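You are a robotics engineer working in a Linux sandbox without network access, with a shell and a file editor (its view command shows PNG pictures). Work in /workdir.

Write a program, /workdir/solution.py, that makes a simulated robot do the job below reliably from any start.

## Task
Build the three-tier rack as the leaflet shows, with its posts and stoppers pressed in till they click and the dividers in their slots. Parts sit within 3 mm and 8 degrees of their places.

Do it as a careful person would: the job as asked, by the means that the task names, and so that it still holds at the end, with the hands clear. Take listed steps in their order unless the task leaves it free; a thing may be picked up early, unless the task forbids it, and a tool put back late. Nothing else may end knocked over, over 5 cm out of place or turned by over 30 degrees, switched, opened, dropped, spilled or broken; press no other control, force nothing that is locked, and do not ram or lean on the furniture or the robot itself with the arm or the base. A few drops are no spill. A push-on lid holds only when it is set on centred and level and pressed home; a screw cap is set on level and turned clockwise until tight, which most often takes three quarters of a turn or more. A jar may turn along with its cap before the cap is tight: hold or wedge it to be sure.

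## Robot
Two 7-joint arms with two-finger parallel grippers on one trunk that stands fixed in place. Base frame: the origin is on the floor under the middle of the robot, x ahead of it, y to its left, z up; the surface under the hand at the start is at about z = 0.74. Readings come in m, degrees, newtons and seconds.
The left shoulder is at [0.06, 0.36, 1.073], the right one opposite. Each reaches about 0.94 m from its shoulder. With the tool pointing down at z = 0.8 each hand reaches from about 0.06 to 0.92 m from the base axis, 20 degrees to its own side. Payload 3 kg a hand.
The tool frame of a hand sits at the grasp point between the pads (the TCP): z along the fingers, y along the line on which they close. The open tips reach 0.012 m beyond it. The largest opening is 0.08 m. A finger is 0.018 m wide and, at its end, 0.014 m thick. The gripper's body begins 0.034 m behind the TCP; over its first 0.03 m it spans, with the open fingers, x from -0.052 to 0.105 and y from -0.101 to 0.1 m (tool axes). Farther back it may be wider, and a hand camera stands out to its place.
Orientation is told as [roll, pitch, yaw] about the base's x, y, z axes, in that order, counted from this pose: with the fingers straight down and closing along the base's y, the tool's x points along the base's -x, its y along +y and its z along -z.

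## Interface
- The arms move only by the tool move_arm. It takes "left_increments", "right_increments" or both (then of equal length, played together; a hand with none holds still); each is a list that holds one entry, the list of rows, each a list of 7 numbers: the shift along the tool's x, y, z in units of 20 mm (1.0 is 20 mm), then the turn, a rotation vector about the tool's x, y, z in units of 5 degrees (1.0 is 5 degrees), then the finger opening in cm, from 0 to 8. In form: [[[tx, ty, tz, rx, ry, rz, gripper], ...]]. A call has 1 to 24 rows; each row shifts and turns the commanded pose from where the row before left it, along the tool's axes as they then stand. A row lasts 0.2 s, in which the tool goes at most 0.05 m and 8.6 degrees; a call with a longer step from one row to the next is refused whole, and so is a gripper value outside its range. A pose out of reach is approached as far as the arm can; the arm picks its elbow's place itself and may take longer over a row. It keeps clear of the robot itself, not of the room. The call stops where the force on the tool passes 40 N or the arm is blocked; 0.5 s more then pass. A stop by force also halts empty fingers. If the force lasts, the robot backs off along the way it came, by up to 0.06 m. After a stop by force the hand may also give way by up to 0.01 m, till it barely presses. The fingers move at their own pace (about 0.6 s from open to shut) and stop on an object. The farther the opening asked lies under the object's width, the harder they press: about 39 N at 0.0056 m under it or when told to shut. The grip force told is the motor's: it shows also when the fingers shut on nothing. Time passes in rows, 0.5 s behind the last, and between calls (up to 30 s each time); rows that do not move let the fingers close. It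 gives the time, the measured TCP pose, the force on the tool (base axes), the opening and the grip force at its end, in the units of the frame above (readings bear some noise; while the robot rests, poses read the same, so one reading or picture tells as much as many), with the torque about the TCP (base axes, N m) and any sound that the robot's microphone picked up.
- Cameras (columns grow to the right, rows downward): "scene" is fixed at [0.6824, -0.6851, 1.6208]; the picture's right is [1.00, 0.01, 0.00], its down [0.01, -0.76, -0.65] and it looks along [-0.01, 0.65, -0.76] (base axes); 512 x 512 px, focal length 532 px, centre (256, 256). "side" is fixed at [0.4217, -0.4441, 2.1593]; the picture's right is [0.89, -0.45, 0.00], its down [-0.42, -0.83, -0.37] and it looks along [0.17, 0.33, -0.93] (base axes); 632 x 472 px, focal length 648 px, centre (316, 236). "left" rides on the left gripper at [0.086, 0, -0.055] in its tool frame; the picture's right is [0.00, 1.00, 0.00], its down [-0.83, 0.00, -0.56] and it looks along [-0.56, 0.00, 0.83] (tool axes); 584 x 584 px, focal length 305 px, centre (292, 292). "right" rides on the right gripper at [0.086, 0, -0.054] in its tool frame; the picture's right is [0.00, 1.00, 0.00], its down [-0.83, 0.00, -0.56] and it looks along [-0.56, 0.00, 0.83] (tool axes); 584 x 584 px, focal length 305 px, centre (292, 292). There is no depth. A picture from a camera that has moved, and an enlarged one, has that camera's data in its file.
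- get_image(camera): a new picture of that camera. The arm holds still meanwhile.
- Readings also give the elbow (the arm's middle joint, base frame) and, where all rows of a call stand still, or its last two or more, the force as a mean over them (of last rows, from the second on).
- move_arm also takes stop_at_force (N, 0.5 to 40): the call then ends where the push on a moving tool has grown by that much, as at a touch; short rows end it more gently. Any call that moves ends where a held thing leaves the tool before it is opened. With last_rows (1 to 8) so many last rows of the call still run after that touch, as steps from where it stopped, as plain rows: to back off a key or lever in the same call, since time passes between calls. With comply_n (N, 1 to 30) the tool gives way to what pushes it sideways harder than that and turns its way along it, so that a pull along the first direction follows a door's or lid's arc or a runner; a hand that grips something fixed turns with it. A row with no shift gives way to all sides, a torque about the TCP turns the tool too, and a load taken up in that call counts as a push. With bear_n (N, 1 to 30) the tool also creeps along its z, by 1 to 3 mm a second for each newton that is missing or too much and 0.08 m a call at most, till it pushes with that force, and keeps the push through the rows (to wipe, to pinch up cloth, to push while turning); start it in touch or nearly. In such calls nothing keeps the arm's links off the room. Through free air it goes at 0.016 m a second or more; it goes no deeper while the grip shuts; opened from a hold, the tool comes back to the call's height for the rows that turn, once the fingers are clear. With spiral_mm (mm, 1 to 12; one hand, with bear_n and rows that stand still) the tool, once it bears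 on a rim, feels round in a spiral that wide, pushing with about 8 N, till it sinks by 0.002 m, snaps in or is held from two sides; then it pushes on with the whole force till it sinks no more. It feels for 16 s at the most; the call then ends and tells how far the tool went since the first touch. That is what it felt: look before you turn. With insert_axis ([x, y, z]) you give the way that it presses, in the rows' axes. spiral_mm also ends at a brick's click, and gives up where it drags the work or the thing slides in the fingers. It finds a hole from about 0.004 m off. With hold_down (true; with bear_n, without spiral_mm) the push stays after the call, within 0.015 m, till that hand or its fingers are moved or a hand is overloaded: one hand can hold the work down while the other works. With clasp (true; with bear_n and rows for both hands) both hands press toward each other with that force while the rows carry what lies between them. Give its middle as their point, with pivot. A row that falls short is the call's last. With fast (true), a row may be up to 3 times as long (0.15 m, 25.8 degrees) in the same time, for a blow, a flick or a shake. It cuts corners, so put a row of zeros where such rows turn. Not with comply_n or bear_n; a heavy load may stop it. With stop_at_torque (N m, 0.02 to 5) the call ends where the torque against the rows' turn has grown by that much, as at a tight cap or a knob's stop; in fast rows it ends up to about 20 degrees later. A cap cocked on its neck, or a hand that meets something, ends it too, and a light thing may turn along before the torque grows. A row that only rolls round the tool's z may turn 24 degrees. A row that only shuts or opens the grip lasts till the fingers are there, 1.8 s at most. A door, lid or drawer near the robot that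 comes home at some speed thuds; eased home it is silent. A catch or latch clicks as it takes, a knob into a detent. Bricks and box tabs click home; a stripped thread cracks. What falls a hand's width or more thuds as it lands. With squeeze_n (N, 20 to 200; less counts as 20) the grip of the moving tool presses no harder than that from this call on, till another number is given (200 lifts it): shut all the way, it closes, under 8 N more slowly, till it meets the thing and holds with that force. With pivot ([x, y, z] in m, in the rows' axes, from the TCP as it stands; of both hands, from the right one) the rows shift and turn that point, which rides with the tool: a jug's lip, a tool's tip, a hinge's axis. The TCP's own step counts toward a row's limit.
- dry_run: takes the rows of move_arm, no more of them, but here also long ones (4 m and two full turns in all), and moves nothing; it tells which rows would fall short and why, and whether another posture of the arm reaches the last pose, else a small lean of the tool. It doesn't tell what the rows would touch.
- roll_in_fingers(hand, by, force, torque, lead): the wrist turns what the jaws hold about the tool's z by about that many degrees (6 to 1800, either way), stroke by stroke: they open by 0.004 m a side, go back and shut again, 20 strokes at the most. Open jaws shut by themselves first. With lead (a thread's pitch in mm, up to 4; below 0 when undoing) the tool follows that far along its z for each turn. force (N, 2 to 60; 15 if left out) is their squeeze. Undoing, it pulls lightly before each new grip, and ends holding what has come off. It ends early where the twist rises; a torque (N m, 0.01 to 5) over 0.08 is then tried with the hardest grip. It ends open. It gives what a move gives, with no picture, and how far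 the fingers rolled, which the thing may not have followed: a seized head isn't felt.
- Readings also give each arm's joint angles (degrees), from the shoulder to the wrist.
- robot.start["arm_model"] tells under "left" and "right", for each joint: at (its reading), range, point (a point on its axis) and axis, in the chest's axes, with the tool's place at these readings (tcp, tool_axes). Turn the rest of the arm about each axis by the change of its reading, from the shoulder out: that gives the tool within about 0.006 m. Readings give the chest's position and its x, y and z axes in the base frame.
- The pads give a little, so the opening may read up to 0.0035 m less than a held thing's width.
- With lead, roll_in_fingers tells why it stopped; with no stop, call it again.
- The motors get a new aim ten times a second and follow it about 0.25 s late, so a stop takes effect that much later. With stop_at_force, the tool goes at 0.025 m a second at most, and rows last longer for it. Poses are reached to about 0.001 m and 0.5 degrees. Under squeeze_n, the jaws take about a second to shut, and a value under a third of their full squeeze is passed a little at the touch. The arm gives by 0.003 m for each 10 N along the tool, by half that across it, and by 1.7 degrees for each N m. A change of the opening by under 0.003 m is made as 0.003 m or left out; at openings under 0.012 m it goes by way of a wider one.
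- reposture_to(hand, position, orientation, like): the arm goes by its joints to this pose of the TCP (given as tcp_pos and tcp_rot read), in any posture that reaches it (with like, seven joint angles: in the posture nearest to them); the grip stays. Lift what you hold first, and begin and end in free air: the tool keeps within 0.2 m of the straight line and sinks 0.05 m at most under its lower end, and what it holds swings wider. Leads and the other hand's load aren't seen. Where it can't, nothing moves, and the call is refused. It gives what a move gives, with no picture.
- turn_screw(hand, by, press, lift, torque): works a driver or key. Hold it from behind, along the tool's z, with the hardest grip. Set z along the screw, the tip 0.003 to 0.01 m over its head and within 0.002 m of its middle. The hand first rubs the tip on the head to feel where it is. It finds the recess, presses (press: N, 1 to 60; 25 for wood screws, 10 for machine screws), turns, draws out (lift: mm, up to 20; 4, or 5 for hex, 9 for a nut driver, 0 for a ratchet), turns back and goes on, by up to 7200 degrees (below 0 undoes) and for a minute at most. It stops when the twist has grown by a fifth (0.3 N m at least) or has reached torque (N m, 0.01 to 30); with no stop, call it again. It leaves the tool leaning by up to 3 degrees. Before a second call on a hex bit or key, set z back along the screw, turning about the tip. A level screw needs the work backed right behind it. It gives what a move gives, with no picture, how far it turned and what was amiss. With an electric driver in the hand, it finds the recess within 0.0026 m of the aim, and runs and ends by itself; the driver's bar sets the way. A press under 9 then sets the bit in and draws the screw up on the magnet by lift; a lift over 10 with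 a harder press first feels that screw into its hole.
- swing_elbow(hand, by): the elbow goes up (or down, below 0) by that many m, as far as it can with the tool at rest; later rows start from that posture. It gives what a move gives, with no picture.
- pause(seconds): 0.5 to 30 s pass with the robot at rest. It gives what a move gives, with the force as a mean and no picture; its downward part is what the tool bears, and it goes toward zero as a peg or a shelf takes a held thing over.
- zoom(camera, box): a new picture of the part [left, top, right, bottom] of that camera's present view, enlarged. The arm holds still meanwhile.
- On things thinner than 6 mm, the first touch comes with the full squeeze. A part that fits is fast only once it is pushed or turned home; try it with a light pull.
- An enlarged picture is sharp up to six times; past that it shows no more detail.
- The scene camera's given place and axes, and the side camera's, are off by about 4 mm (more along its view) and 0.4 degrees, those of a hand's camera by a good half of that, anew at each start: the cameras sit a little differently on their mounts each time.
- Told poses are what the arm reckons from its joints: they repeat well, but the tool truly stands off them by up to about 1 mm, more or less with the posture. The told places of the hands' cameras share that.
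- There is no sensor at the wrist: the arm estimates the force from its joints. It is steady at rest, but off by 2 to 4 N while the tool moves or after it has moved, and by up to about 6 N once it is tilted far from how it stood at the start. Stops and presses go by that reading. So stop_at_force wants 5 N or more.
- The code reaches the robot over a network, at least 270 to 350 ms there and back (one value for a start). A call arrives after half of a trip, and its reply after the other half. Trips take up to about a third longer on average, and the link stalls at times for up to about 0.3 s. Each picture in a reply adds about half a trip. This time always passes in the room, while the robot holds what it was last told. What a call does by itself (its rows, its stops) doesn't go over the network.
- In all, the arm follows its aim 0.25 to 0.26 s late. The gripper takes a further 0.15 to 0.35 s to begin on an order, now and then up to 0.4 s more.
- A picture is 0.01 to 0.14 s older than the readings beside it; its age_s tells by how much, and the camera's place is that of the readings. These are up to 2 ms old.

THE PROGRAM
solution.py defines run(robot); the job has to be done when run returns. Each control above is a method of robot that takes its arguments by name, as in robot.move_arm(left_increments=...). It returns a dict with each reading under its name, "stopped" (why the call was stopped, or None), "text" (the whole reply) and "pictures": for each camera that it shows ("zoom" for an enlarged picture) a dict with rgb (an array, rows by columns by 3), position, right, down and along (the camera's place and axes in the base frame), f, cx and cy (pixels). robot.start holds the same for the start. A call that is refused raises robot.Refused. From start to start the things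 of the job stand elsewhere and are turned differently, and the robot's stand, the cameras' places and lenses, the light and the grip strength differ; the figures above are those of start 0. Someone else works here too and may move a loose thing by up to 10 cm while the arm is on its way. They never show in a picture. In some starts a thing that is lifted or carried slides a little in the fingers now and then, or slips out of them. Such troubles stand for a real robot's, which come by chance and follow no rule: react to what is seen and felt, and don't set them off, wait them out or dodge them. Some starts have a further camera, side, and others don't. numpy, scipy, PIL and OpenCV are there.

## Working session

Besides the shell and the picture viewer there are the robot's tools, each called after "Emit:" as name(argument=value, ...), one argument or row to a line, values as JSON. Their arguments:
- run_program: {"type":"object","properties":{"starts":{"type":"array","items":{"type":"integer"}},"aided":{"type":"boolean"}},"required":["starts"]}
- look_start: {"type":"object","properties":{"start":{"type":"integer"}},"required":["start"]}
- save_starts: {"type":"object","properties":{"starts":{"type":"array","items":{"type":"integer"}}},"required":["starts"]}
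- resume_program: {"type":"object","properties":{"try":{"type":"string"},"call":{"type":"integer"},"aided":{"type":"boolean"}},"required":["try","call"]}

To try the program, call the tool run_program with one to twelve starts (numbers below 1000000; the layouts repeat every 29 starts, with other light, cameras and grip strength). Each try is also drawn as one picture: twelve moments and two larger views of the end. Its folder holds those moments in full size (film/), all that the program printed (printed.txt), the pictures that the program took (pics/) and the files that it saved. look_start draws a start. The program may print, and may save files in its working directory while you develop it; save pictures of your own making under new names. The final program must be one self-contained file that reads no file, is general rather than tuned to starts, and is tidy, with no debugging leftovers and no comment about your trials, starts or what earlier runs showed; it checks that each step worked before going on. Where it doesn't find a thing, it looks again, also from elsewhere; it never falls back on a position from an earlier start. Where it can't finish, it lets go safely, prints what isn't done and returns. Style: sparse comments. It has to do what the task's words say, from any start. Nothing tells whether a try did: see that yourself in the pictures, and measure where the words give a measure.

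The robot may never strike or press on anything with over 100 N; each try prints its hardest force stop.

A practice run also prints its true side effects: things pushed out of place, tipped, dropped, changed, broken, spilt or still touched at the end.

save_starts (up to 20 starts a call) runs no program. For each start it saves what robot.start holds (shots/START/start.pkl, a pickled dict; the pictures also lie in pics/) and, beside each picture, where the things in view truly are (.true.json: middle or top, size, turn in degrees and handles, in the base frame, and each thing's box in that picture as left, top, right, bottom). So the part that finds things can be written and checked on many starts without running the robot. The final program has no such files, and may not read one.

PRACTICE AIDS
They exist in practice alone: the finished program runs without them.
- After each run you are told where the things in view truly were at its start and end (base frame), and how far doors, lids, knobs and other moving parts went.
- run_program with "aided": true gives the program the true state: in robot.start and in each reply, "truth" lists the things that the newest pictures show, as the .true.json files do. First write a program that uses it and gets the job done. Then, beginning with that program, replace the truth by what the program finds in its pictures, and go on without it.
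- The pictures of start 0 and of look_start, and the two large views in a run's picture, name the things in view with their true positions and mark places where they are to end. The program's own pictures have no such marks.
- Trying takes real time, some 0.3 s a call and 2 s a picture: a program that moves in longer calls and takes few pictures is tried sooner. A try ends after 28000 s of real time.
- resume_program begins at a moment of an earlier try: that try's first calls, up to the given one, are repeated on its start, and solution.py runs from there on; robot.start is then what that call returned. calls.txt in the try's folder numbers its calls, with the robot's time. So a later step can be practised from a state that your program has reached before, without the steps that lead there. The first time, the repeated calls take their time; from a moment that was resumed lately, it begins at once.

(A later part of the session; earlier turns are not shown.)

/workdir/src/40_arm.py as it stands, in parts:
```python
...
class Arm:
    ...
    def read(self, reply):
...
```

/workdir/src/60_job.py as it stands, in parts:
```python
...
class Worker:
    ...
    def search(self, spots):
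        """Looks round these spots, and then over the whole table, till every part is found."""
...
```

```bash
cd /workdir; sed -n '515,580p' runs/024_start102/log.txt | cut -c1-230
```

```text
STEP post pink [ 0.6682 -0.1694  0.8807]
pick white post at [0.6645 0.1753 0.7968] left cost 4.97 (0.6645 0.1753 0.8203 -120.0 0.0 -22.0)
      t824 l (0.6640 0.1756 0.8658 -120.1 -0.3 -21.8) err [-0.5, 0.3, 0.5] [-0.1, -0.3, 0.2] F [1.8, -1.1, -0.1] w 0.08 q [-8, 35, 23, 103, 10, 52, -115]   
      t826 l (0.6644 0.1755 0.8653 -120.0 -0.2 -22.1) err [0.1, 0.1, -0.1] [0.1, -0.1, -0.2] F [1.5, -1.0, -0.8] w 0.08 q [12, 33, 0, 102, 26, 55, -125] elbow  
   confirm white post 0.92 moved [-0.0, 0.8, 0.1] lean 0 turn -0.0
   picture v037_at_post
   grip (0.6645 0.1761 0.8204 -120.0 0.0 -22.0) 0.032 cost 1.39
      t829 l (0.6643 0.1756 0.8623 -120.0 -0.3 -22.1) err [-0.0, 0.2, -0.1] [0.0, -0.2, -0.2] F [2.7, -1.1, -0.3] w 0.0315 q [12, 34, 0, 102, 26, 55, -125]   
      t830 l (0.6642 0.1755 0.8624 -120.0 0.2 -21.8) err [-0.3, -0.6, 0.0] [-0.0, 0.2, 0.2] F [2.1, -2.1, -0.5] w 0.0315 q [12, 33, 0, 102, 26, 54, -125]   
      t831 l (0.6642 0.1766 0.8539 -120.1 0.1 -21.8) err [-0.3, 0.5, 0.5] [-0.1, 0.1, 0.2] F [1.5, -1.2, 0.5] w 0.0315 q [12, 34, 0, 102, 26, 53, -125]   
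      t833 l (0.6649 0.1762 0.8198 -120.1 0.1 -21.8) err [0.4, 0.1, -0.6] [-0.1, 0.1, 0.2] F [1.9, -0.2, 0.6] w 0.0315 q [12, 38, 1, 102, 27, 50, -127] {'stop_at_force': 10}  
      t835 l (0.6649 0.1763 0.8200 -120.0 -0.3 -22.1) err [0.3, 0.2, -0.2] [0.0, -0.3, -0.2] F [1.3, -0.1, 0.1] w 0.0179 q [12, 38, 1, 101, 27, 51, -126]   
      t836 l (0.6643 0.1760 0.8502 -120.0 -0.3 -22.0) err [-0.4, -0.2, 0.1] [0.0, -0.2, -0.0] F [1.2, -0.3, 0.5] w 0.0179 q [12, 35, 1, 102, 26, 53, -125]   
   aim (0.6681 -0.1689 0.9494 -65.5 -0.1 -22.0) 0.4
      t840 r (0.5994 -0.5699 1.1103 0.0 0.0 0.2) err [-0.6, 0.1, 0.3] [0.0, 0.0, 0.2] F [-0.2, -2.2, -0.8] w 0.08 q [-7, 4, -15, 108, 1, 68, -22]   
      t842 r (0.5993 -0.5701 1.1098 0.0 0.0 0.2) err [-0.5, -0.1, -0.3] [0.0, 0.0, 0.1] F [-0.8, -0.1, -0.5] w 0.08 q [-20, 4, -1, 108, 0, 68, -21] elbow  
      t846 l (0.6681 -0.1685 0.9843 -65.7 0.0 -22.3) err [-0.0, 0.3, 0.9] [-0.2, 0.1, -0.3] F [1.8, -2.2, 1.4] w 0.0179 q [44, 42, -6, 75, 19, 44, -37]   
   watch 37 cost 3.00 (0.5969 -0.2926 1.0091 60.0 0.0 -36.0)
      t850 r (0.5968 -0.2919 1.0092 60.1 0.1 -35.8) err [-0.1, 0.7, 0.1] [0.1, 0.1, 0.2] F [-0.3, -1.3, -0.5] w 0.08 q [-3, -2, 5, 136, 54, 38, -99]   
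   inspect [('white post', 190, 0.89), ('pink tray', 508, 0.87)] held [-0.7, 0.0, -0.1, 0.5, -0.0, 0.2] tier [-0.2, 0.4, -0.0, -0.0, -0.0, 0.1] drift [-0.2, 0.8, -0.3, 0.1, -0.0, 0.0] [0.2, 0.6, 0.1, 0.0, 0.0, -0.1]
   picture v038_insp_post
      t852 l (0.6680 -0.1678 0.9688 -64.8 0.0 -22.2) err [0.5, 0.8, 0.8] [0.2, -0.3, -0.2] F [1.7, -2.0, 1.6] w 0.0179 q [44, 43, -6, 76, 19, 42, -36]   
      t855 l (0.6682 -0.1684 0.9504 -64.8 0.4 -22.0) err [0.7, 0.3, 6.4] [0.2, 0.1, -0.0] F [1.5, -2.3, 1.0] w 0.0179 q [44, 45, -5, 76, 19, 40, -37] {'stop_at_force': 7} stopped in row 10 (left hand): the force on the tool change
   down to 1.4 mm, aside [0.7, 0.3]
      t859 l (0.6685 -0.1685 0.9504 -64.8 0.4 -22.0) err [0.3, -0.1, 13.6] [0.0, 0.0, 0.0] F [1.7, -2.7, 1.4] w 0.0179 q [44, 45, -5, 76, 19, 40, -36] {'stop_at_force': 16} stopped in row 12 (left hand): the force on the tool chan
      t862 l (0.6693 -0.1692 0.9491 -64.7 0.4 -22.2) err [0.8, -0.7, 17.1] [0.0, -0.0, -0.2] F [1.5, -2.1, 1.7] w 0.0179 q [43, 45, -4, 76, 18, 40, -36] {'stop_at_force': 24} stopped in row 15 (left hand): the force on the tool ch
   pressed to 0.1 mm, clicked True
      t864 l (0.6677 -0.1682 0.9489 -64.8 0.6 -21.9) err [-1.6, 1.0, -0.2] [-0.0, 0.2, 0.3] F [1.9, -2.1, 1.0] w 0.0317 q [43, 45, -5, 76, 18, 40, -36]   
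      t866 l (0.6680 -0.1685 0.9936 -64.8 0.6 -21.9) err [-0.7, 0.3, -0.4] [-0.0, 0.1, 0.2] F [2.1, -0.4, -0.2] w 0.0317 q [43, 42, -5, 74, 17, 45, -35]   
STEP post pink [0.6865 0.0274 0.8803]
pick white post at [0.7493 0.139  0.7982] left cost 4.02 (0.7493 0.1390 0.8217 -60.0 0.0 0.0)
      t870 l (0.7492 0.1393 0.8667 -60.2 0.1 0.0) err [-0.1, 0.3, 0.0] [-0.2, 0.1, 0.0] F [2.3, -0.4, -0.3] w 0.08 q [28, 45, -13, 83, 11, 53, -48]   
   confirm white post 0.00 moved [0.0, 0.0, 0.0] lean 0 turn 0.0
   picture v039_at_post
search [0.7493 0.139 ] {'tray': 0, 'post': 1, 'divider': 0, 'stopper': 0}
      t874 l (0.6852 0.1379 0.9409 0.0 0.0 -14.8) err [-0.0, 0.5, 0.9] [0.0, 0.0, 0.2] F [1.5, -0.8, 0.1] w 0.08 q [49, 26, -31, 112, 14, 32, 12]   
      t876 l (0.6856 0.1383 0.9408 0.0 0.1 -15.1) err [0.4, 0.7, 0.5] [0.0, 0.1, -0.2] F [2.1, -2.0, -0.7] w 0.08 q [26, 23, -6, 112, -6, 31, 25] elbow  
      t880 l (0.7474 0.1533 0.9427 -89.9 0.1 0.2) err [-0.3, -0.1, -0.1] [0.1, 0.1, 0.2] F [2.0, -0.4, 0.7] w 0.08 q [7, 38, 12, 83, -9, 60, -68]   
      t885 l (0.6814 0.1285 0.9401 -170.1 -0.1 25.2) err [0.3, -0.1, 0.1] [-0.1, -0.1, 0.2] F [2.2, -1.5, 0.1] w 0.08 q [6, 23, 16, 115, -43, 27, -115]   
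      t886 l (0.6813 0.1287 0.9396 -170.0 0.0 25.0) err [0.1, 0.1, -0.4] [0.0, 0.0, -0.1] F [2.0, -1.5, 0.9] w 0.08 q [20, 22, 1, 116, -33, 24, -122] elbow  
   stray post 432 [0.797  0.3201 0.776 ] [168.0, 52.0, 72.0] 0.22 [0.8058 0.3468 0.7524] lean 109
   stray post 70 [ 0.7465 -0.0035  0.9053] [24.0, 60.0, 20.0] 0.35 [ 0.752  -0.0136  0.9034] lean 79
   stray post 19 [0.6947 0.3396 0.7479] [40.0, 12.0, 16.0] 0.22 [0.697  0.337  0.7372] lean 89
   stray post 14 [0.8274 0.0269 0.7694] [16.0, 4.0, 36.0] 0.73 [0.8277 0.0098 0.7723] lean 2
   stray post 13 [0.7852 0.0751 0.8743] [20.0, 20.0, 40.0] 0.23 [0.799  0.0472 0.8394] lean 39
   picture v040_search
search [0.8277 0.0098] {'tray': 0, 'post': 1, 'divider': 0, 'stopper': 0}
      t896 l (0.7361 0.0336 1.1122 -24.9 -0.2 -3.8) err [-0.2, 0.0, -0.7] [0.1, -0.2, 0.0] F [0.0, -0.9, -0.7] w 0.08 q [30, 38, -7, 58, 5, 80, -1]   
      t898 l (0.7455 0.0170 1.1429 -0.3 -0.3 -15.1) err [-0.3, -0.2, 0.1] [-0.3, -0.3, -0.1] F [1.9, -1.6, 0.6] w 0.08 q [36, 33, -13, 65, 1, 69, 26]   
      t903 l (0.7070 0.0766 1.1526 -89.8 0.1 0.1) err [-0.0, 0.2, -0.5] [0.2, 0.1, 0.1] F [0.7, -0.8, 1.2] w 0.08 q [24, 30, -1, 64, 0, 86, -66]   
      t908 l (0.7586 -0.0008 1.1409 -170.0 -0.1 24.9) err [-1.0, -0.2, -0.1] [0.0, -0.1, -0.1] F [2.1, -1.3, 1.4] w 0.08 q [26, 34, 6, 66, -22, 62, -132]   
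   rack moved [0.4, 0.4, 0.0, -0.0, -0.1, 0.2]
   stray post 1524 [1.0013 0.3947 0.7619] [32.0, 156.0, 48.0] 0.12 [1.0007 0.3938 0.7662] lean 109
   stray post 691 [ 0.7497 -0.11    0.8768] [36.0, 88.0, 48.0] 0.70 [ 0.75   -0.1121  0.8682] lean 92
   stray post 165 [0.8856 0.3228 0.7726] [52.0, 40.0, 56.0] 0.14 [0.8853 0.3302 0.7701] lean 134
   stray post 113 [0.9413 0.326  0.7679] [48.0, 40.0, 56.0] 0.17 [0.9403 0.3387 0.7608] lean 138
   stray post 105 [ 0.7752 -0.201   1.0044] [36.0, 36.0, 40.0] 0.16 [ 0.7807 -0.1808  0.9995] lean 13
   picture v041_search
   found white post [ 0.75   -0.1121  0.8682] lean 92
TROUBLE the white post is not where it was 
STEP post pink [0.6857 0.0276 0.8805]
relay post 300 [1.2, 1.2, 1.3, 1.3, 1.3, 1.5, 1.5, 1.5] 1.4
pick white post at [ 0.75   -0.1121  0.8682] right cost 1.39 (0.7500 -0.1121 0.8753 111.1 0.0 22.0)
      t929 l (0.6195 0.5009 1.1147 -20.3 -0.1 1.4) err [0.3, -0.5, 1.0] [0.2, -0.1, -0.2] F [0.4, -1.2, 0.7] w 0.08 q [1, 4, -15, 107, 0, 70, -35]   
      t931 l (0.5995 0.5699 1.1108 0.1 0.0 0.1) err [-0.5, -0.1, 0.8] [0.1, 0.0, 0.1] F [1.3, -1.9, 0.8] w 0.08 q [-3, 4, -19, 108, 1, 68, -22]   
      t932 l (0.5996 0.5693 1.1100 -0.0 0.1 0.1) err [-0.2, -0.7, -0.3] [-0.0, 0.1, 0.1] F [1.6, -2.8, 0.8] w 0.08 q [-15, 4, -7, 108, 0, 68, -22] elbow  
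```

```bash
cd /workdir; for s in 101 102 103 105 104 100 107; do echo == $s; grep -n -B4 -A2 'SPOIL white stopper' runs/024_start$s/log.txt | cut -c1-130; done; sed -n 60,163p src/10_geometry.py
```

```text
== 101
599-      t961 r (0.5884 -0.3903 0.7804 51.6 -0.2 -30.2) err [0.1, -0.2, 0.2] [0.3, -0.2, -0.2] F [-1.3, 1.5, 0.5] w 0.0364 q [-7,
600-      t963 r (0.5883 -0.3902 0.7800 51.6 -0.2 -30.2) err [-0.0, -0.0, -0.3] [0.2, -0.1, -0.1] F [-1.4, 1.6, 0.2] w 0.0207 q [-
601-      t964 r (0.5880 -0.3904 0.8099 51.6 -0.2 -30.2) err [-0.3, -0.2, -0.3] [0.1, -0.1, -0.1] F [-2.0, 0.7, -1.0] w 0.0207 q [
602-   aim (0.8337 -0.1037 1.0136 165.7 0.0 44.5) 1.0
603:SPOIL white stopper
604-      t968 r (0.6007 -0.3752 0.8721 57.2 0.1 -21.1) err [-31.4, -36.2, 0.1] [-14.7, 0.2, -15.1] F [-1.8, 0.3, -2.2] w 0.0 q [1
605-TROUBLE the white stopper slipped out 
== 102
761-      t1199 l (0.6016 -0.0762 0.7826 -166.6 0.1 37.8) err [0.3, -0.4, 0.7] [0.1, 0.1, -0.2] F [2.4, -1.5, 0.4] w 0.0359 q [52,
762-      t1200 l (0.6016 -0.0760 0.7825 -166.6 0.1 37.8) err [0.2, -0.1, 0.4] [0.1, 0.1, -0.1] F [2.5, -1.2, 0.4] w 0.0207 q [52,
763-      t1202 l (0.6011 -0.0761 0.8124 -166.6 0.1 37.8) err [-0.4, -0.2, 0.1] [0.0, 0.0, -0.1] F [2.5, -2.0, -0.9] w 0.0207 q [5
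764-   aim (0.6851 0.0360 1.0095 -80.6 -0.0 -50.5) 1.0
765:SPOIL white stopper
766-      t1206 l (0.6006 -0.0761 0.9673 -166.8 0.2 37.9) err [-11.2, -14.1, -21.9] [-11.0, 0.1, 18.7] F [2.3, -2.6, 1.0] w 0.0 q 
767-TROUBLE the white stopper slipped out 
== 103
== 105
671-      t1130 l (0.5777 -0.2015 0.7590 -150.6 -0.1 22.2) err [0.2, -0.1, 0.5] [0.2, -0.1, 0.2] F [-2.1, 2.4, 2.1] w 0.0438 q [52
672-      t1132 l (0.5776 -0.2013 0.7581 -150.9 0.1 22.3) err [0.0, 0.1, -0.6] [-0.3, 0.1, 0.2] F [-2.0, 1.6, 1.2] w 0.0322 q [52,
673-      t1134 l (0.5774 -0.2011 0.7871 -150.9 0.1 22.2) err [-0.2, 0.3, -1.4] [-0.2, 0.1, 0.0] F [-2.4, 1.3, -0.3] w 0.0322 q [5
674-   aim (0.6471 0.1881 0.7837 -110.0 -0.7 22.0) 4.4
675:SPOIL white stopper
676-      t1138 l (0.5847 -0.1639 0.9467 -146.9 -0.2 22.0) err [-15.7, -90.8, -56.3] [-9.5, 0.0, 0.1] F [-1.2, -0.3, 0.0] w 0.0 q 
677-TROUBLE the white stopper slipped out 
== 104
558-      t832 r (0.7527 -0.2882 0.7653 70.2 0.1 12.0) err [0.0, 0.6, 0.2] [0.0, 0.1, 0.0] F [-0.5, 0.1, 1.8] w 0.036 q [2, 54, 7,
559-      t833 r (0.7527 -0.2883 0.7654 70.2 0.1 11.9) err [0.0, 0.3, 0.2] [0.0, 0.1, -0.1] F [-1.1, 0.4, 1.7] w 0.0208 q [2, 54, 
560-      t835 r (0.7526 -0.2891 0.7947 70.2 0.1 11.9) err [-0.1, -0.6, -0.6] [0.0, 0.0, -0.1] F [-0.4, -0.1, 0.8] w 0.0208 q [2, 
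561-   aim (0.7643 -0.1304 1.0130 87.3 0.0 -78.7) 1.8
562:SPOIL white stopper
563-      t838 r (0.7570 -0.2340 0.8815 76.0 -0.2 -19.1) err [-2.7, -40.6, -99.2] [-4.4, -0.2, 23.6] F [0.0, -0.8, 0.4] w 0.0 q [-
564-TROUBLE the white stopper slipped out 
--
738-      t1149 l (0.6021 0.2205 0.7819 70.2 0.1 38.0) err [0.2, 0.1, -0.1] [0.3, 0.1, 0.0] F [0.1, -0.2, 1.6] w 0.0363 q [8, 36, 
739-      t1151 l (0.6021 0.2205 0.7820 69.7 0.1 37.9) err [0.1, 0.1, 0.0] [-0.3, 0.1, -0.1] F [-0.8, 0.1, 2.2] w 0.0208 q [8, 37,
740-      t1152 l (0.6023 0.2204 0.8122 69.7 0.1 37.9) err [0.3, -0.1, 0.2] [-0.2, 0.0, -0.1] F [1.1, -0.5, 1.3] w 0.0208 q [8, 33
741-   aim (0.7747 0.0779 1.0096 -92.6 -0.0 -52.7) 1.7
742:SPOIL white stopper
743-      t1159 l (0.7346 0.1132 1.0072 -54.2 -0.1 -3.7) err [-3.8, 5.3, -2.6] [4.2, -0.1, 3.1] F [-1.3, 1.3, 2.2] w 0.0 q [17, 32
744-TROUBLE the white stopper slipped out 
== 100
504-      t798 r (0.5221 -0.1457 0.7583 110.5 -0.1 29.8) err [0.0, -0.2, 0.0] [0.1, -0.1, -0.2] F [0.3, -0.2, -0.3] w 0.0362 q [28
505-      t800 r (0.5220 -0.1456 0.7583 110.5 -0.1 29.8) err [-0.1, -0.0, 0.0] [0.1, -0.1, -0.1] F [0.4, -0.3, -0.4] w 0.0207 q [2
506-      t801 r (0.5218 -0.1454 0.7882 110.6 -0.2 29.8) err [-0.3, 0.2, -0.1] [0.1, -0.1, -0.1] F [0.2, -0.2, -2.8] w 0.0207 q [2
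507-   aim (0.7825 -0.2208 1.0103 90.3 0.0 -43.4) 0.7
508:SPOIL white stopper
509-      t805 r (0.5213 -0.1455 0.9517 110.3 -0.1 29.9) err [-62.2, 17.8, -46.0] [4.6, -0.0, 17.3] F [-0.7, 0.8, -0.8] w 0.0 q [2
510-TROUBLE the white stopper slipped out 
--
538-      t853 l (0.5888 -0.1744 0.7811 -20.1 -0.1 -21.9) err [-0.1, -0.2, -0.3] [0.1, -0.1, 0.1] F [-0.8, -0.7, 1.5] w 0.0358 q [
539-      t855 l (0.5887 -0.1741 0.7806 -20.1 -0.1 -21.9) err [-0.2, 0.2, -0.7] [0.0, -0.1, 0.1] F [-0.3, -0.8, 1.0] w 0.0207 q [4
540-      t856 l (0.5888 -0.1739 0.8111 -20.1 -0.1 -21.9) err [-0.0, 0.3, 0.1] [0.0, -0.0, 0.0] F [-3.4, 0.2, 1.3] w 0.0207 q [48,
541-   aim (0.6403 -0.2174 1.0121 -164.7 -0.0 67.8) 1.8
542:SPOIL white stopper
543-      t863 l (0.5969 -0.1777 0.9917 -108.2 0.3 0.1) err [-0.4, -1.1, 0.3] [19.1, 0.3, -2.5] F [-2.5, -0.8, 0.4] w 0.0 q [33, 4
544-TROUBLE the white stopper slipped out 
== 107
def between(first, second):
    return np.arccos(np.clip((first * second).sum(-1), -1, 1)) / DEG


def wrap(angle, period=360):
    return (angle + period / 2) % period - period / 2


def heading(vector):
    return np.arctan2(vector[..., 1], vector[..., 0]) / DEG


def lean(frame):
    return between(frame[:3, 2], UP)


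class Solid:
    """A convex piece."""

    def __init__(self, points):
        self.points = np.array(points, float)
        self.planes = np.unique(ConvexHull(self.points).equations.round(7), axis=0)
        self.middle = self.points.mean(0)
        self.radius = np.linalg.norm(self.points - self.middle, axis=1).max()

    def entry(self, origin, rays):
        """How far each ray goes before it enters the piece, infinite where it misses."""
        result = np.full(len(rays), np.inf)
        offset = self.middle - origin
        near = np.flatnonzero(offset @ offset - (rays @ offset) ** 2 < self.radius ** 2)
        if len(near):
            rate = rays[near] @ self.planes[:, :3].T
            gap = self.planes[:, :3] @ origin + self.planes[:, 3]
            reach = -gap / np.where(np.abs(rate) < 1e-9, 1e-9, rate)
            enter = np.where(rate < 0, reach, -np.inf).max(1)
            leave = np.where(rate >= 0, reach, np.inf).min(1)
            result[near] = np.where((enter < leave) & (enter > 0), enter, np.inf)
        return result

    def cloud(self, spacing):
        low, high = self.points.min(0), self.points.max(0)
        axes = [np.linspace(a, b, int(np.ceil((b - a) / spacing)) + 1) for a, b in zip(low, high)]
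        grid = np.stack(np.meshgrid(*axes), -1).reshape(-1, 3)
        depth = (grid @ self.planes[:, :3].T + self.planes[:, 3]).max(1)
        return np.vstack([self.points[::1 + len(self.points) // 40], grid[(depth < 1e-5) & (depth > -0.6 * spacing)]])


def block(xs, ys, zs):
    return Solid(np.array(list(itertools.product(xs, ys, zs))) * MM)


def turned(profile, x=0.0, y=0.0):
    """A lathed piece from (height, radius) pairs in mm."""
    angles = np.arange(32) * np.pi / 16
    return Solid([(x + r * MM * np.cos(a), y + r * MM * np.sin(a), z * MM) for z, r in profile for a in angles])


def wall(along, across, side):
    corners = [(end * (along - inset), side * (across - inset - thick), z) for end in (-1, 1) for thick in (0, 3)
               for inset, z in ((0.9, 1.5), (0, 40.2))]
    return Solid(np.array(corners)[:, [0, 1, 2] if along > across else [1, 0, 2]] * MM)


SHAPES = {
    'tray': [block((-89, 89), (-59, 59), (1, 4))]
            + [wall(*size, side) for size in ((93, 63), (63, 93)) for side in (-1, 1)]
            + [turned([(0, 10.5), (40, 10.5)], x, y) for x, y in SOCKETS],
    'divider': [Solid([np.array([a * (59.5 - cut), b * (1.9 - cut), 20 + c * (19 + cut)]) * MM
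                       for a, b, c in itertools.product((-1, 1), repeat=3) for cut in (0, 1)])],
    'post': [turned([(0, 5), (1.5, 6), (14, 6)]), turned([(14, 9), (79, 9)]), turned([(79, 5), (88, 5), (91, 3)])],
    'stopper': [turned([(0, 5), (1.5, 6), (14, 6)]), turned([(14, 9), (17, 11), (28, 11), (33, 7)])],
}


class Thing:
    """A part of the kit. Its frame lies at its underside, or at the tip of its lower peg."""

    def __init__(self, kind, colour, frame):
        self.kind, self.colour, self.pose = kind, colour, frame
        self.solids = SHAPES[kind]
        self.tray = None
        self.failed = []

    @property
    def middle(self):
        return apply(self.pose, UP * {'post': 0.0455, 'stopper': 0.0225}.get(self.kind, 0.02))

    @property
    def upright(self):
        return lean(self.pose) < 40

    def __str__(self):
        return f'{self.colour} {self.kind}'


PALM = [block((-20, 20), (-101, 101), (-110, -34)), block((-52, -20), (-17, 17), (-85, -46))]
WRIST = [block((75, 110), (-13, 13), (-84, -50)), block((20, 100), (-13, 13), (-105, -70)),
         turned([(-270, 48), (-110, 48)]), turned([(-160, 30), (-116, 30)], -0.043, 0.043)]


def fingers(opening):
    return [Solid([(x * MM, side * (opening / 2 + y * MM), z * MM) for x in (-9, 9)
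                   for y, z in ((0, 12), (12, 12), (14.5, 9), (14.5, -7), (26, -22), (26, -34), (0, -34))])
            for side in (-1, 1)]
```

```bash
cd /workdir; cat > t_slips.py <<'E'
import glob,re
for f in sorted(glob.glob('runs/*/log.txt')):
    L=open(f).read().split('\n')
    picks=sum(l.startswith('pick') for l in L)
    out=[]
    for i,l in enumerate(L):
        if l.startswith('TROUBLE') and 'slipped' in l:
            j=max(k for k in range(i) if L[k].startswith('pick')) if any(x.startswith('pick') for x in L[:i]) else 0
            if any('SPOIL' in x for x in L[j:i]): continue
            mv=[x for x in L[j:i] if x.startswith('      t')]
            side=L[j].split('] ')[1][0] if '] ' in L[j] else '?'
            mv=[x for x in mv if x.split()[1]==side]
            g=[k for k,x in enumerate(mv) if 'stop_at_force\': 10' in x]
            out.append(l[8:30]+' | '+' ; '.join(' '.join(x.split()[0:5]) +(' '+re.search(r'row \d+',x).group(0) if 'row' in x else '') for x in mv[(g[-1]+1 if g else 0):]))
    if picks: print(f.split('/')[1],picks,len(out))
    for o in out: print('     ',o[:330])
E
python3 t_slips.py | awk '/^0/{ if ($3>0) print; else {n++; p+=$2}; next} {print} END{print n,p}'
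```

```text
016_start62 26 1
      the yellow divider sli | t249 r (0.6184 -0.2931 0.7812 ; t251 r (0.6181 -0.2931 0.8110
016_start75 19 2
      the white stopper slip | t192 l (0.8589 0.0337 0.7662 ; t193 l (0.8589 0.0335 0.7962 ; t198 l (0.7142 -0.0604 0.8219 row 21
      the yellow divider sli | t980 r (0.6362 -0.4004 0.7831 ; t981 r (0.6362 -0.4033 0.8117 ; t991 r (0.6616 -0.1740 1.0302 row 13
016_start86 24 1
      the white stopper slip | t119 l (0.6831 0.2052 0.7651 ; t121 l (0.6829 0.2055 0.7953 ; t131 l (0.6701 0.0379 0.8003 row 15
018_start93 5 1
      the yellow divider sli | t160 r (0.6250 -0.2298 0.7811 ; t161 r (0.6249 -0.2300 0.8111 ; t164 r (0.7266 -0.0699 0.8416 row 10
018_start96 6 1
      the yellow divider sli | t237 r (0.6725 -0.3139 0.7751 ; t243 r (0.6724 -0.3140 0.7753 ; t244 r (0.6726 -0.3135 0.8047 ; t252 r (0.6022 -0.0731 0.9549 ; t255 r (0.6020 -0.0736 0.9548
024_start102 29 3
      the yellow divider sli | t150 r (0.6364 -0.2655 0.7817 ; t152 r (0.6363 -0.2655 0.8121 ; t154 r (0.7388 -0.1067 0.8408 row 10
      the yellow divider sli | t194 r (0.7100 -0.0667 0.7936 ; t196 r (0.7102 -0.0667 0.7936 ; t198 r (0.7100 -0.0666 0.8231 ; t209 r (0.6822 -0.0517 0.8636 row 4
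      the white post slipped | t541 l (0.6664 0.2797 0.8248 ; t543 l (0.6667 0.2798 0.8551 ; t550 l (0.7750 0.0938 0.8830 row 11
024_start103 21 1
      the white stopper slip | t973 r (0.6167 -0.1885 0.7631 ; t975 r (0.6174 -0.1878 0.7924 ; t977 r (0.6087 -0.2145 0.8661 row 7
37 586
```

```bash
cd /workdir; sed -n '765,1040p' runs/024_start102/log.txt | grep -v '^      t\|picture\|   aim\|watch' | cut -c1-170 | head -90; cat runs/024_start102/printed.txt | head -20; ls runs/024_start102 | grep -v '^v\|pkl'
```

```text
SPOIL white stopper
TROUBLE the white stopper slipped out 
search [ 0.6018 -0.0758] {'tray': 0, 'post': 0, 'divider': 0, 'stopper': 1}
   rack moved [0.0, 0.0, 0.0, 0.0, 0.0, 0.0]
   confirm white stopper 0.92 moved [-0.4, 0.1, 1.1] lean 90 turn 0.1
   confirm white stopper 0.89 moved [0.1, -0.5, 1.0] lean 85 turn 1.8
   confirm white stopper 0.00 moved [0.0, 0.0, 0.0] lean 94 turn 0.0
   stray stopper 326 [ 0.6057 -0.077   0.7803] [36.0, 20.0, 40.0] 0.93 [ 0.6027 -0.0775  0.7768] lean 90
   stray stopper 68 [ 0.786  -0.1883  0.7734] [32.0, 8.0, 48.0] 0.30 [ 0.7874 -0.1768  0.7719] lean 114
   stray stopper 24 [ 0.6765 -0.0453  0.8013] [16.0, 12.0, 68.0] 0.11 [ 0.6862 -0.0507  0.7895] lean 74
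   stray stopper 22 [0.7389 0.2424 0.8051] [24.0, 32.0, 20.0] 0.13 [0.7397 0.2471 0.808 ] lean 75
   stray stopper 20 [0.6538 0.1014 0.8968] [12.0, 44.0, 28.0] 0.10 [0.6447 0.1019 0.8919] lean 93
   found white stopper [ 0.6027 -0.0775  0.7768] lean 90
search [ 0.7874 -0.1768] {'tray': 0, 'post': 0, 'divider': 0, 'stopper': 1}
   rack moved [-0.0, 0.0, -0.0, 0.0, -0.0, 0.0]
   stray stopper 7882 [0.9742 0.362  0.7696] [104.0, 248.0, 56.0] 0.00 [0.9691 0.361  0.7698] lean 90
   stray stopper 1509 [0.8922 0.0704 0.918 ] [56.0, 64.0, 68.0] 0.10 [0.8831 0.0662 0.9106] lean 95
   stray stopper 390 [0.8907 0.0213 0.9762] [64.0, 100.0, 32.0] 0.14 [0.8872 0.0185 0.9774] lean 88
   stray stopper 77 [ 0.8208 -0.1774  1.0472] [28.0, 44.0, 8.0] 0.25 [ 0.8241 -0.1745  1.0453] lean 96
   stray stopper 46 [ 0.8027 -0.1923  0.7814] [20.0, 4.0, 88.0] 0.32 [ 0.8053 -0.1871  0.7758] lean 3
search [0.6695 0.174 ] {'tray': 0, 'post': 0, 'divider': 0, 'stopper': 1}
   confirm white stopper 0.82 moved [-0.7, 1.0, -0.0] lean 88 turn -2.7
   stray stopper 8024 [0.9778 0.4013 0.7674] [92.0, 236.0, 56.0] 0.00 [0.9739 0.4096 0.7687] lean 90
   stray stopper 2011 [0.9916 0.1107 0.8585] [60.0, 48.0, 132.0] 0.00 [0.9848 0.1113 0.8612] lean 90
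   stray stopper 1611 [0.8927 0.0727 0.9181] [56.0, 72.0, 80.0] 0.13 [0.8829 0.068  0.9088] lean 113
   stray stopper 600 [0.809  0.4307 0.7676] [52.0, 156.0, 56.0] 0.08 [0.8166 0.4264 0.7716] lean 85
   stray stopper 390 [0.8907 0.0213 0.9762] [64.0, 100.0, 32.0] 0.14 [0.8872 0.0185 0.9774] lean 88
search [0.8872 0.0185] {'tray': 0, 'post': 0, 'divider': 0, 'stopper': 1}
   stray stopper 8085 [0.9776 0.4005 0.7675] [96.0, 240.0, 56.0] 0.00 [0.9728 0.4082 0.7688] lean 90
   stray stopper 600 [0.809  0.4307 0.7676] [52.0, 156.0, 56.0] 0.08 [0.8166 0.4264 0.7716] lean 85
   stray stopper 310 [1.0047 0.1209 0.9035] [12.0, 84.0, 56.0] 0.00 [1.0033 0.1175 0.9048] lean 90
   stray stopper 101 [0.8877 0.3274 0.7624] [52.0, 36.0, 48.0] 0.09 [0.887  0.346  0.7561] lean 112
   stray stopper 77 [ 0.8208 -0.1774  1.0472] [28.0, 44.0, 8.0] 0.25 [ 0.8241 -0.1745  1.0453] lean 96
search [ 0.6587 -0.3259] {'tray': 0, 'post': 0, 'divider': 0, 'stopper': 1}
   confirm white stopper 0.88 moved [0.6, -0.3, -0.7] lean 84 turn -2.2
   stray stopper 8085 [0.9776 0.4005 0.7675] [96.0, 240.0, 56.0] 0.00 [0.9728 0.4082 0.7688] lean 90
   stray stopper 4450 [ 0.9555 -0.4035  0.9115] [92.0, 100.0, 80.0] 0.10 [ 0.9496 -0.3978  0.9087] lean 93
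   stray stopper 600 [0.809  0.4307 0.7676] [52.0, 156.0, 56.0] 0.08 [0.8166 0.4264 0.7716] lean 85
   stray stopper 327 [1.0046 0.1193 0.9029] [12.0, 84.0, 56.0] 0.00 [1.0033 0.1167 0.9045] lean 90
   stray stopper 179 [ 0.8858 -0.5415  0.7684] [48.0, 36.0, 36.0] 0.18 [ 0.896  -0.555   0.7633] lean 82
search [ 0.896 -0.555] {'tray': 0, 'post': 0, 'divider': 0, 'stopper': 1}
   stray stopper 11632 [ 0.8874 -0.6158  0.7647] [140.0, 132.0, 48.0] 0.00 [ 0.8927 -0.6189  0.7653] lean 90
   stray stopper 8085 [0.9776 0.4005 0.7675] [96.0, 240.0, 56.0] 0.00 [0.9728 0.4082 0.7688] lean 90
   stray stopper 4473 [ 0.9555 -0.4004  0.9115] [92.0, 100.0, 136.0] 0.07 [ 0.9561 -0.4017  0.9033] lean 101
   stray stopper 600 [0.809  0.4307 0.7676] [52.0, 156.0, 56.0] 0.08 [0.8166 0.4264 0.7716] lean 85
   stray stopper 327 [1.0046 0.1193 0.9029] [12.0, 84.0, 56.0] 0.00 [1.0033 0.1167 0.9045] lean 90
search [0.8495 0.1701] {'tray': 0, 'post': 0, 'divider': 0, 'stopper': 1}
   stray stopper 11632 [ 0.8874 -0.6158  0.7647] [140.0, 132.0, 48.0] 0.00 [ 0.8927 -0.6189  0.7653] lean 90
   stray stopper 8447 [0.9802 0.4102 0.768 ] [92.0, 236.0, 56.0] 0.00 [0.9751 0.4141 0.769 ] lean 90
   stray stopper 4473 [ 0.9555 -0.4004  0.9115] [92.0, 100.0, 136.0] 0.07 [ 0.9561 -0.4017  0.9033] lean 101
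   stray stopper 543 [1.0021 0.1164 0.8971] [24.0, 84.0, 60.0] 0.04 [0.9971 0.1106 0.8965] lean 101
   stray stopper 459 [0.8125 0.4451 0.7627] [52.0, 116.0, 56.0] 0.10 [0.8166 0.4438 0.7685] lean 77
search [0.8166 0.4438] {'tray': 0, 'post': 0, 'divider': 0, 'stopper': 1}
   stray stopper 11632 [ 0.8874 -0.6158  0.7647] [140.0, 132.0, 48.0] 0.00 [ 0.8927 -0.6189  0.7653] lean 90
   stray stopper 9810 [0.9559 0.4558 0.7655] [224.0, 184.0, 48.0] 0.07 [0.9348 0.4483 0.7757] lean 134
   stray stopper 4473 [ 0.9555 -0.4004  0.9115] [92.0, 100.0, 136.0] 0.07 [ 0.9561 -0.4017  0.9033] lean 101
   stray stopper 559 [1.0022 0.1174 0.8966] [24.0, 84.0, 60.0] 0.05 [0.9968 0.111  0.8965] lean 103
   stray stopper 188 [ 0.9756 -0.3434  0.7704] [60.0, 20.0, 48.0] 0.15 [ 0.986  -0.3324  0.7553] lean 61
search [ 0.8386 -0.3298] {'tray': 0, 'post': 0, 'divider': 0, 'stopper': 1}
   stray stopper 11980 [ 0.8891 -0.6161  0.7645] [140.0, 132.0, 48.0] 0.00 [ 0.8936 -0.6191  0.7652] lean 90
   stray stopper 9810 [0.9559 0.4558 0.7655] [224.0, 184.0, 48.0] 0.07 [0.9348 0.4483 0.7757] lean 134
   stray stopper 3673 [ 0.9469 -0.391   0.9085] [92.0, 104.0, 116.0] 0.06 [ 0.9569 -0.3841  0.9041] lean 116
   stray stopper 559 [1.0022 0.1174 0.8966] [24.0, 84.0, 60.0] 0.05 [0.9968 0.111  0.8965] lean 103
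   stray stopper 165 [0.8376 0.3845 0.7567] [56.0, 20.0, 40.0] 0.09 [0.8429 0.3912 0.7528] lean 120
STEP stopper teal [ 0.8042 -0.1806  0.9855]
pick white stopper at [ 0.6027 -0.0775  0.7768] left cost 1.86 (0.6013 -0.0778 0.7824 -166.6 0.0 38.0)
   confirm white stopper 0.89 moved [-0.2, 0.6, -0.9] lean 88 turn 0.2
   grip (0.6011 -0.0773 0.7815 -166.4 0.0 38.0) 0.036 cost 1.86
   inspect [('white stopper', 73, 0.86), ('teal tray', 470, 0.79)] held [-1.1, 0.2, -0.2, 0.7, 1.7, -0.6] tier [-0.3, 0.1, -0.0, -0.0, 0.0, 0.1] drift [0.3, 0.7, -0.9, 0.
   down to 2.0 mm, aside [0.1, -0.1]
   pressed to 0.9 mm, clicked True
STEP stopper teal [ 0.8043 -0.1807  0.9855]
relay stopper 336 [1.2, 1.2, 1.3, 1.4, 1.4, 1.6, 1.6, 1.6] 1.9
pick white stopper at [0.5992 0.0654 0.7606] left cost 1.95 (0.5992 0.0654 0.7702 -157.2 0.0 30.0)
   confirm white stopper 0.84 moved [-0.1, -0.3, -0.2] lean 77 turn 0.6
   grip (0.5991 0.0650 0.7655 -156.5 0.0 22.0) 0.027 cost 3.69
   confirm white stopper 0.80 moved [1.6, 9.4, -0.6] lean 70 turn 3.0
pick white stopper at [0.6079 0.2648 0.7759] left cost 1.36 (0.6067 0.2607 0.7829 -106.9 0.0 30.0)
   confirm white stopper 0.82 moved [0.0, 0.3, 0.1] lean 73 turn 0.4
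   grip (0.6067 0.2610 0.7829 -106.5 0.0 30.0) 0.036 cost 1.49
   inspect [('white stopper', 81, 0.89), ('teal tray', 405, 0.82)] held [2.6, -0.3, 0.7, 0.1, -13.9, 0.0] tier [0.3, -1.0, 0.0, 0.0, 0.0, 0.2] drift [-0.5, -1.2, 0.4, -0.
   inspect [('white stopper', 79, 0.94), ('teal tray', 422, 0.86)] held [-0.4, -0.3, -1.0, 0.3, -0.2, 0.2] tier [-0.2, 0.3, 0.0, 0.0, 0.0, 0.1] drift [-0.5, -0.3, -0.1, -
   down to 1.5 mm, aside [0.8, -0.2]
   pressed to 0.2 mm, clicked True
STEP stopper teal [ 0.8056 -0.1803  0.9855]
relay stopper 336 [1.4, 1.4, 1.4, 1.5, 1.6, 1.7, 1.7, 1.9] 4.3
pick white stopper at [ 0.6259 -0.2155  0.7607] right cost 4.28 (0.6204 -0.2160 0.7649 94.3 0.0 -12.0)
   confirm white stopper 0.79 moved [0.1, -0.0, 0.1] lean 88 turn -0.1
   grip (0.6206 -0.2160 0.7650 94.2 0.0 -12.0) 0.040 cost 4.29
   confirm white stopper 0.88 moved [-2.0, -5.7, -3.4] lean 89 turn 0.9
Trying again, as the yellow divider slipped out.
Trying again, as the yellow divider slipped out.
Trying again, as the yellow divider slipped out.
Trying again, as the white post slipped out.
Trying again, as the white post is not where it was.
Trying again, as the yellow divider slipped out.
Trying again, as the white stopper slipped out.
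Trying again, as a stopper is not to be found.
Trying again, as a stopper is not to be found.
Trying again, as a stopper is not to be found.
Trying again, as a stopper is not to be found.
Trying again, as a stopper is not to be found.
Trying again, as a stopper is not to be found.
Trying again, as a stopper is not to be found.
Trying again, as a stopper is not to be found.
Trying again, as a stopper is not to be found.
The rack is not finished, as a stopper is not to be found. Still missing: a stopper on the teal tray.
calls.txt
film.png
log.txt
printed.txt
solution.py
```

```bash
cd /workdir; grep -v '^      t' runs/024_start106/log.txt | grep -v '   aim\|watch' | sed -n '1,110p' | cut -c1-170; ls runs/024_start106/search*
```

```text
bench {'tray': 3, 'post': 8, 'divider': 4, 'stopper': 4} kit [ 0.5898 -0.0003] leaflet [0.9582 0.0228] doubts 3
    lavender tray [0.7399 0.0398 0.7689] lean 0 head 60.0
    pink tray [0.7847 0.326  0.769 ] lean 0 head 80.1
    teal tray [ 0.7901 -0.2654  0.7685] lean 0 head 90.0
    white stopper [ 0.5579 -0.0299  0.76  ] lean 89 head 76.9
    white stopper [ 0.6184 -0.1346  0.7597] lean 90 head -61.8
    white stopper [ 0.5228 -0.1033  0.7508] lean 88 head 90.1
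    white stopper [ 0.6688 -0.1573  0.7596] lean 90 head 174.5
site 0.84 [8] 0.96 [0.7399 0.0398]
STEP divider lavender [0.7554 0.0666 0.7529]
pick yellow divider at [ 0.6268 -0.1905  0.7688] left cost 0.77 (0.6268 -0.1905 0.7808 0.0 0.0 -12.0)
   confirm yellow divider 0.94 moved [-0.9, 0.4, 0.2] lean 0 turn 0.1
   picture v001_at_divider
   grip (0.6259 -0.1901 0.7810 0.1 0.0 -12.0) 0.020 cost 0.78
SPOIL yellow divider
TROUBLE the yellow divider slipped out 
search [ 0.7037 -0.036 ] {'tray': 0, 'post': 0, 'divider': 1, 'stopper': 0}
   confirm lavender tray 0.97 moved [0.2, 0.2, -0.3] lean 0 turn 0.0
   confirm white stopper 0.00 moved [0.0, 0.0, 0.0] lean 89 turn 0.0
   confirm white stopper 0.13 moved [-15.1, -7.2, -1.0] lean 89 turn 28.4
   confirm white stopper 0.93 moved [0.6, 3.9, -0.1] lean 91 turn -0.3
   stray divider 2775 [ 0.6597 -0.1061  0.7699] [116.0, 48.0, 68.0] 0.96 [ 0.6658 -0.1071  0.759 ] lean 93
   stray divider 22 [ 0.6595 -0.2327  0.7693] [44.0, 8.0, 8.0] 0.00 [ 0.6607 -0.2324  0.7696] lean 0
   stray stopper 323 [0.8609 0.2702 0.8295] [60.0, 60.0, 28.0] 0.21 [0.8646 0.2727 0.8308] lean 64
   stray stopper 297 [ 0.6164 -0.1547  0.7649] [32.0, 24.0, 44.0] 0.90 [ 0.6129 -0.1539  0.7596] lean 89
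   stray stopper 129 [0.7864 0.1138 0.7931] [144.0, 88.0, 44.0] 0.16 [0.7909 0.1209 0.7848] lean 101
   stray stopper 73 [ 0.7698 -0.0464  0.783 ] [68.0, 136.0, 40.0] 0.12 [ 0.7577 -0.033   0.7829] lean 104
   stray stopper 49 [ 0.5448 -0.0718  0.8094] [20.0, 12.0, 20.0] 0.33 [ 0.5318 -0.0704  0.7884] lean 74
   picture v002_search
   found yellow divider [ 0.6658 -0.1071  0.759 ] lean 93
   found white stopper [ 0.6129 -0.1539  0.7596] lean 89
search [ 0.6607 -0.2324] {'tray': 0, 'post': 0, 'divider': 0, 'stopper': 1}
   confirm teal tray 0.93 moved [-0.1, 0.5, -0.2] lean 0 turn -0.0
   confirm yellow divider 0.95 moved [-0.2, 0.1, -0.1] lean 0 turn -0.0
   confirm yellow divider 0.94 moved [-0.0, 0.3, 0.0] lean 0 turn 0.1
   confirm yellow divider 0.95 moved [-0.2, 0.5, -0.5] lean 0 turn 0.1
   confirm white stopper 0.90 moved [-0.3, 0.4, -0.0] lean 90 turn 0.2
   confirm yellow divider 0.68 moved [-0.4, 0.3, -0.2] lean 93 turn 0.0
   confirm white stopper 0.86 moved [-0.4, 0.2, -0.1] lean 90 turn 0.2
   stray stopper 747 [ 0.9775 -0.1971  0.8877] [40.0, 28.0, 120.0] 0.00 [ 0.9728 -0.1996  0.8848] lean 90
   stray stopper 470 [ 0.8656 -0.288   0.783 ] [88.0, 220.0, 60.0] 0.25 [ 0.8501 -0.2758  0.777 ] lean 95
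   stray stopper 323 [0.8609 0.2702 0.8295] [60.0, 60.0, 28.0] 0.21 [0.8646 0.2727 0.8308] lean 64
   stray stopper 169 [ 0.7553 -0.4331  0.8085] [44.0, 68.0, 64.0] 0.29 [ 0.7567 -0.4369  0.8116] lean 108
   stray stopper 138 [0.8037 0.1029 0.7897] [124.0, 76.0, 40.0] 0.26 [0.7984 0.1042 0.7807] lean 100
   picture v003_search
search [0.6496 0.2497] {'tray': 0, 'post': 0, 'divider': 0, 'stopper': 1}
   confirm white post 0.89 moved [-0.1, 0.2, 0.3] lean 0 turn 0.0
   confirm white post 0.93 moved [-0.2, 0.1, 0.2] lean 0 turn -0.0
   confirm white post 0.90 moved [-0.2, 0.2, 0.1] lean 0 turn 0.0
   confirm white post 0.90 moved [-0.3, 0.2, 0.2] lean 0 turn -0.0
   confirm white post 0.90 moved [-0.2, 0.2, 0.1] lean 0 turn -0.0
   confirm white post 0.89 moved [-0.3, 0.2, 0.1] lean 0 turn -0.0
   confirm white post 0.91 moved [-0.1, 0.1, 0.1] lean 0 turn -0.0
   confirm white post 0.92 moved [-0.2, 0.2, 0.1] lean 0 turn 0.0
   stray stopper 17845 [ 0.8827 -0.5101  0.7687] [196.0, 236.0, 92.0] 0.00 [ 0.8864 -0.506   0.7783] lean 90
   stray stopper 10120 [0.9246 0.4971 0.7717] [144.0, 232.0, 88.0] 0.00 [0.9203 0.5005 0.7789] lean 90
   stray stopper 4544 [0.951  0.2833 0.8729] [132.0, 96.0, 152.0] 0.08 [0.9429 0.2778 0.8737] lean 81
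   stray stopper 2067 [ 0.9725 -0.1857  0.8873] [56.0, 92.0, 116.0] 0.00 [ 0.9662 -0.1898  0.8857] lean 90
   stray stopper 639 [ 0.7868 -0.4922  0.7688] [48.0, 192.0, 72.0] 0.23 [ 0.7836 -0.4801  0.7707] lean 5
   picture v004_search
search [ 0.7836 -0.4801] {'tray': 0, 'post': 0, 'divider': 0, 'stopper': 1}
   stray stopper 12097 [ 0.8886 -0.5111  0.7652] [152.0, 128.0, 56.0] 0.00 [ 0.8923 -0.5135  0.7676] lean 90
   stray stopper 10120 [0.9246 0.4971 0.7717] [144.0, 232.0, 88.0] 0.00 [0.9203 0.5005 0.7789] lean 90
   stray stopper 4544 [0.951  0.2833 0.8729] [132.0, 96.0, 152.0] 0.08 [0.9429 0.2778 0.8737] lean 81
   stray stopper 2725 [ 0.9685 -0.2022  0.877 ] [76.0, 180.0, 128.0] 0.00 [ 0.9593 -0.2201  0.8775] lean 90
   stray stopper 138 [ 0.5723 -0.5213  0.7527] [32.0, 72.0, 36.0] 0.27 [ 0.5724 -0.5152  0.7454] lean 21
   picture v005_search
search [0.8296 0.2499] {'tray': 0, 'post': 0, 'divider': 0, 'stopper': 1}
   confirm pink tray 0.95 moved [-0.1, -0.2, -0.1] lean 0 turn 0.0
   stray stopper 12097 [ 0.8886 -0.5111  0.7652] [152.0, 128.0, 56.0] 0.00 [ 0.8923 -0.5135  0.7676] lean 90
   stray stopper 4895 [0.9518 0.4922 0.7725] [104.0, 236.0, 96.0] 0.07 [0.9447 0.4969 0.7813] lean 111
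   stray stopper 4246 [0.9554 0.2849 0.8751] [96.0, 96.0, 180.0] 0.13 [0.9502 0.2849 0.8676] lean 96
   stray stopper 3003 [0.9076 0.5398 0.7635] [92.0, 160.0, 64.0] 0.07 [0.9136 0.535  0.7673] lean 76
   stray stopper 2725 [ 0.9685 -0.2022  0.877 ] [76.0, 180.0, 128.0] 0.00 [ 0.9593 -0.2201  0.8775] lean 90
   picture v006_search
search [0.9502 0.2849] {'tray': 0, 'post': 0, 'divider': 0, 'stopper': 1}
   stray stopper 12097 [ 0.8886 -0.5111  0.7652] [152.0, 128.0, 56.0] 0.00 [ 0.8923 -0.5135  0.7676] lean 90
   stray stopper 4480 [0.954  0.4991 0.7692] [176.0, 228.0, 96.0] 0.00 [0.927  0.5026 0.7796] lean 90
   stray stopper 3198 [0.9612 0.2796 0.8884] [80.0, 96.0, 212.0] 0.06 [0.952  0.296  0.8762] lean 41
   stray stopper 2725 [ 0.9685 -0.2022  0.877 ] [76.0, 180.0, 128.0] 0.00 [ 0.9593 -0.2201  0.8775] lean 90
   stray stopper 1818 [0.9156 0.5636 0.7581] [76.0, 112.0, 48.0] 0.11 [0.9208 0.5547 0.7532] lean 128
   picture v007_search
search [ 0.83   -0.2501] {'tray': 0, 'post': 0, 'divider': 0, 'stopper': 1}
   confirm teal tray 0.93 moved [-0.1, -0.5, 0.2] lean 0 turn 0.0
   stray stopper 12676 [ 0.892  -0.5137  0.7649] [164.0, 136.0, 56.0] 0.00 [ 0.897  -0.5169  0.7675] lean 90
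   stray stopper 4481 [0.954  0.4991 0.7692] [176.0, 228.0, 96.0] 0.00 [0.927  0.5025 0.7796] lean 90
   stray stopper 3200 [0.9611 0.2796 0.8884] [80.0, 108.0, 212.0] 0.05 [0.9563 0.291  0.8729] lean 16
   stray stopper 2568 [ 0.9717 -0.1975  0.8831] [56.0, 116.0, 116.0] 0.00 [ 0.9658 -0.2017  0.8835] lean 90
   stray stopper 1818 [0.9156 0.5636 0.7581] [76.0, 112.0, 48.0] 0.11 [0.9208 0.5547 0.7532] lean 128
   picture v008_search
search [0.9208 0.5547] {'tray': 0, 'post': 0, 'divider': 0, 'stopper': 1}
   stray stopper 12676 [ 0.892  -0.5137  0.7649] [164.0, 136.0, 56.0] 0.00 [ 0.897  -0.5169  0.7675] lean 90
   stray stopper 3200 [0.9611 0.2796 0.8884] [80.0, 108.0, 212.0] 0.05 [0.9563 0.291  0.8729] lean 16
   stray stopper 2568 [ 0.9717 -0.1975  0.8831] [56.0, 116.0, 116.0] 0.00 [ 0.9658 -0.2017  0.8835] lean 90
   stray stopper 2332 [0.923  0.5167 0.7779] [124.0, 80.0, 96.0] 0.04 [0.9329 0.5312 0.7826] lean 85
   stray stopper 1145 [0.9759 0.5742 0.7626] [44.0, 76.0, 48.0] 0.00 [0.971  0.5781 0.7643] lean 90
   picture v009_search
site 0.84 [8] 0.96 [0.7401 0.0399]
STEP divider lavender [0.7556 0.0668 0.7526]
pick yellow divider at [ 0.6655 -0.1069  0.7588] right cost 1.97 (0.6967 -0.1046 0.7662 4.7 2.7 -4.2)
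   confirm yellow divider 0.96 moved [0.2, -0.5, 0.1] lean 93 turn 0.3
   picture v010_at_divider
   grip (0.6969 -0.1050 0.7663 5.0 2.7 -4.2) 0.050 cost 1.99
   handover 32 5.42 ('(0.5000 0.0000 1.1500 180.0 -45.0 0.0)', '(0.5616 0.0056 1.1614 -196.7 43.8 -10.3)', [-15.8, 0.0, 40.9, -0.0, -158.0, -0.0])
   pass 0.85 [-0.1, -0.7, 0.3, -2.0, 0.0, 0.3]
   picture v011_pass
   inspect [('yellow divider', 252, 0.94), ('lavender tray', 642, 0.93)] held [-0.5, 0.0, 0.2, -0.0, -0.1, 0.0] tier [-0.3, -0.1, 0.0, 0.0, 0.0, -0.0] drift [-0.1, -0.0, 
   picture v012_insp_divider
   down to 0.4 mm, aside [0.8, 0.2]
   seated yellow divider 165 1.0 [-0.3, 0.1, 0.4, 0.2, 0.1, 0.1]
runs/024_start106/search001_1.pkl
runs/024_start106/search002_2.pkl
runs/024_start106/search003_3.pkl
runs/024_start106/search004_4.pkl
runs/024_start106/search005_5.pkl
runs/024_start106/search006_6.pkl
runs/024_start106/search007_7.pkl
runs/024_start106/search008_8.pkl
runs/024_start106/search015_1.pkl
runs/024_start106/search016_2.pkl
runs/024_start106/search039_1.pkl
runs/024_start106/search045_1.pkl
runs/024_start106/search046_2.pkl
runs/024_start106/search051_1.pkl
```

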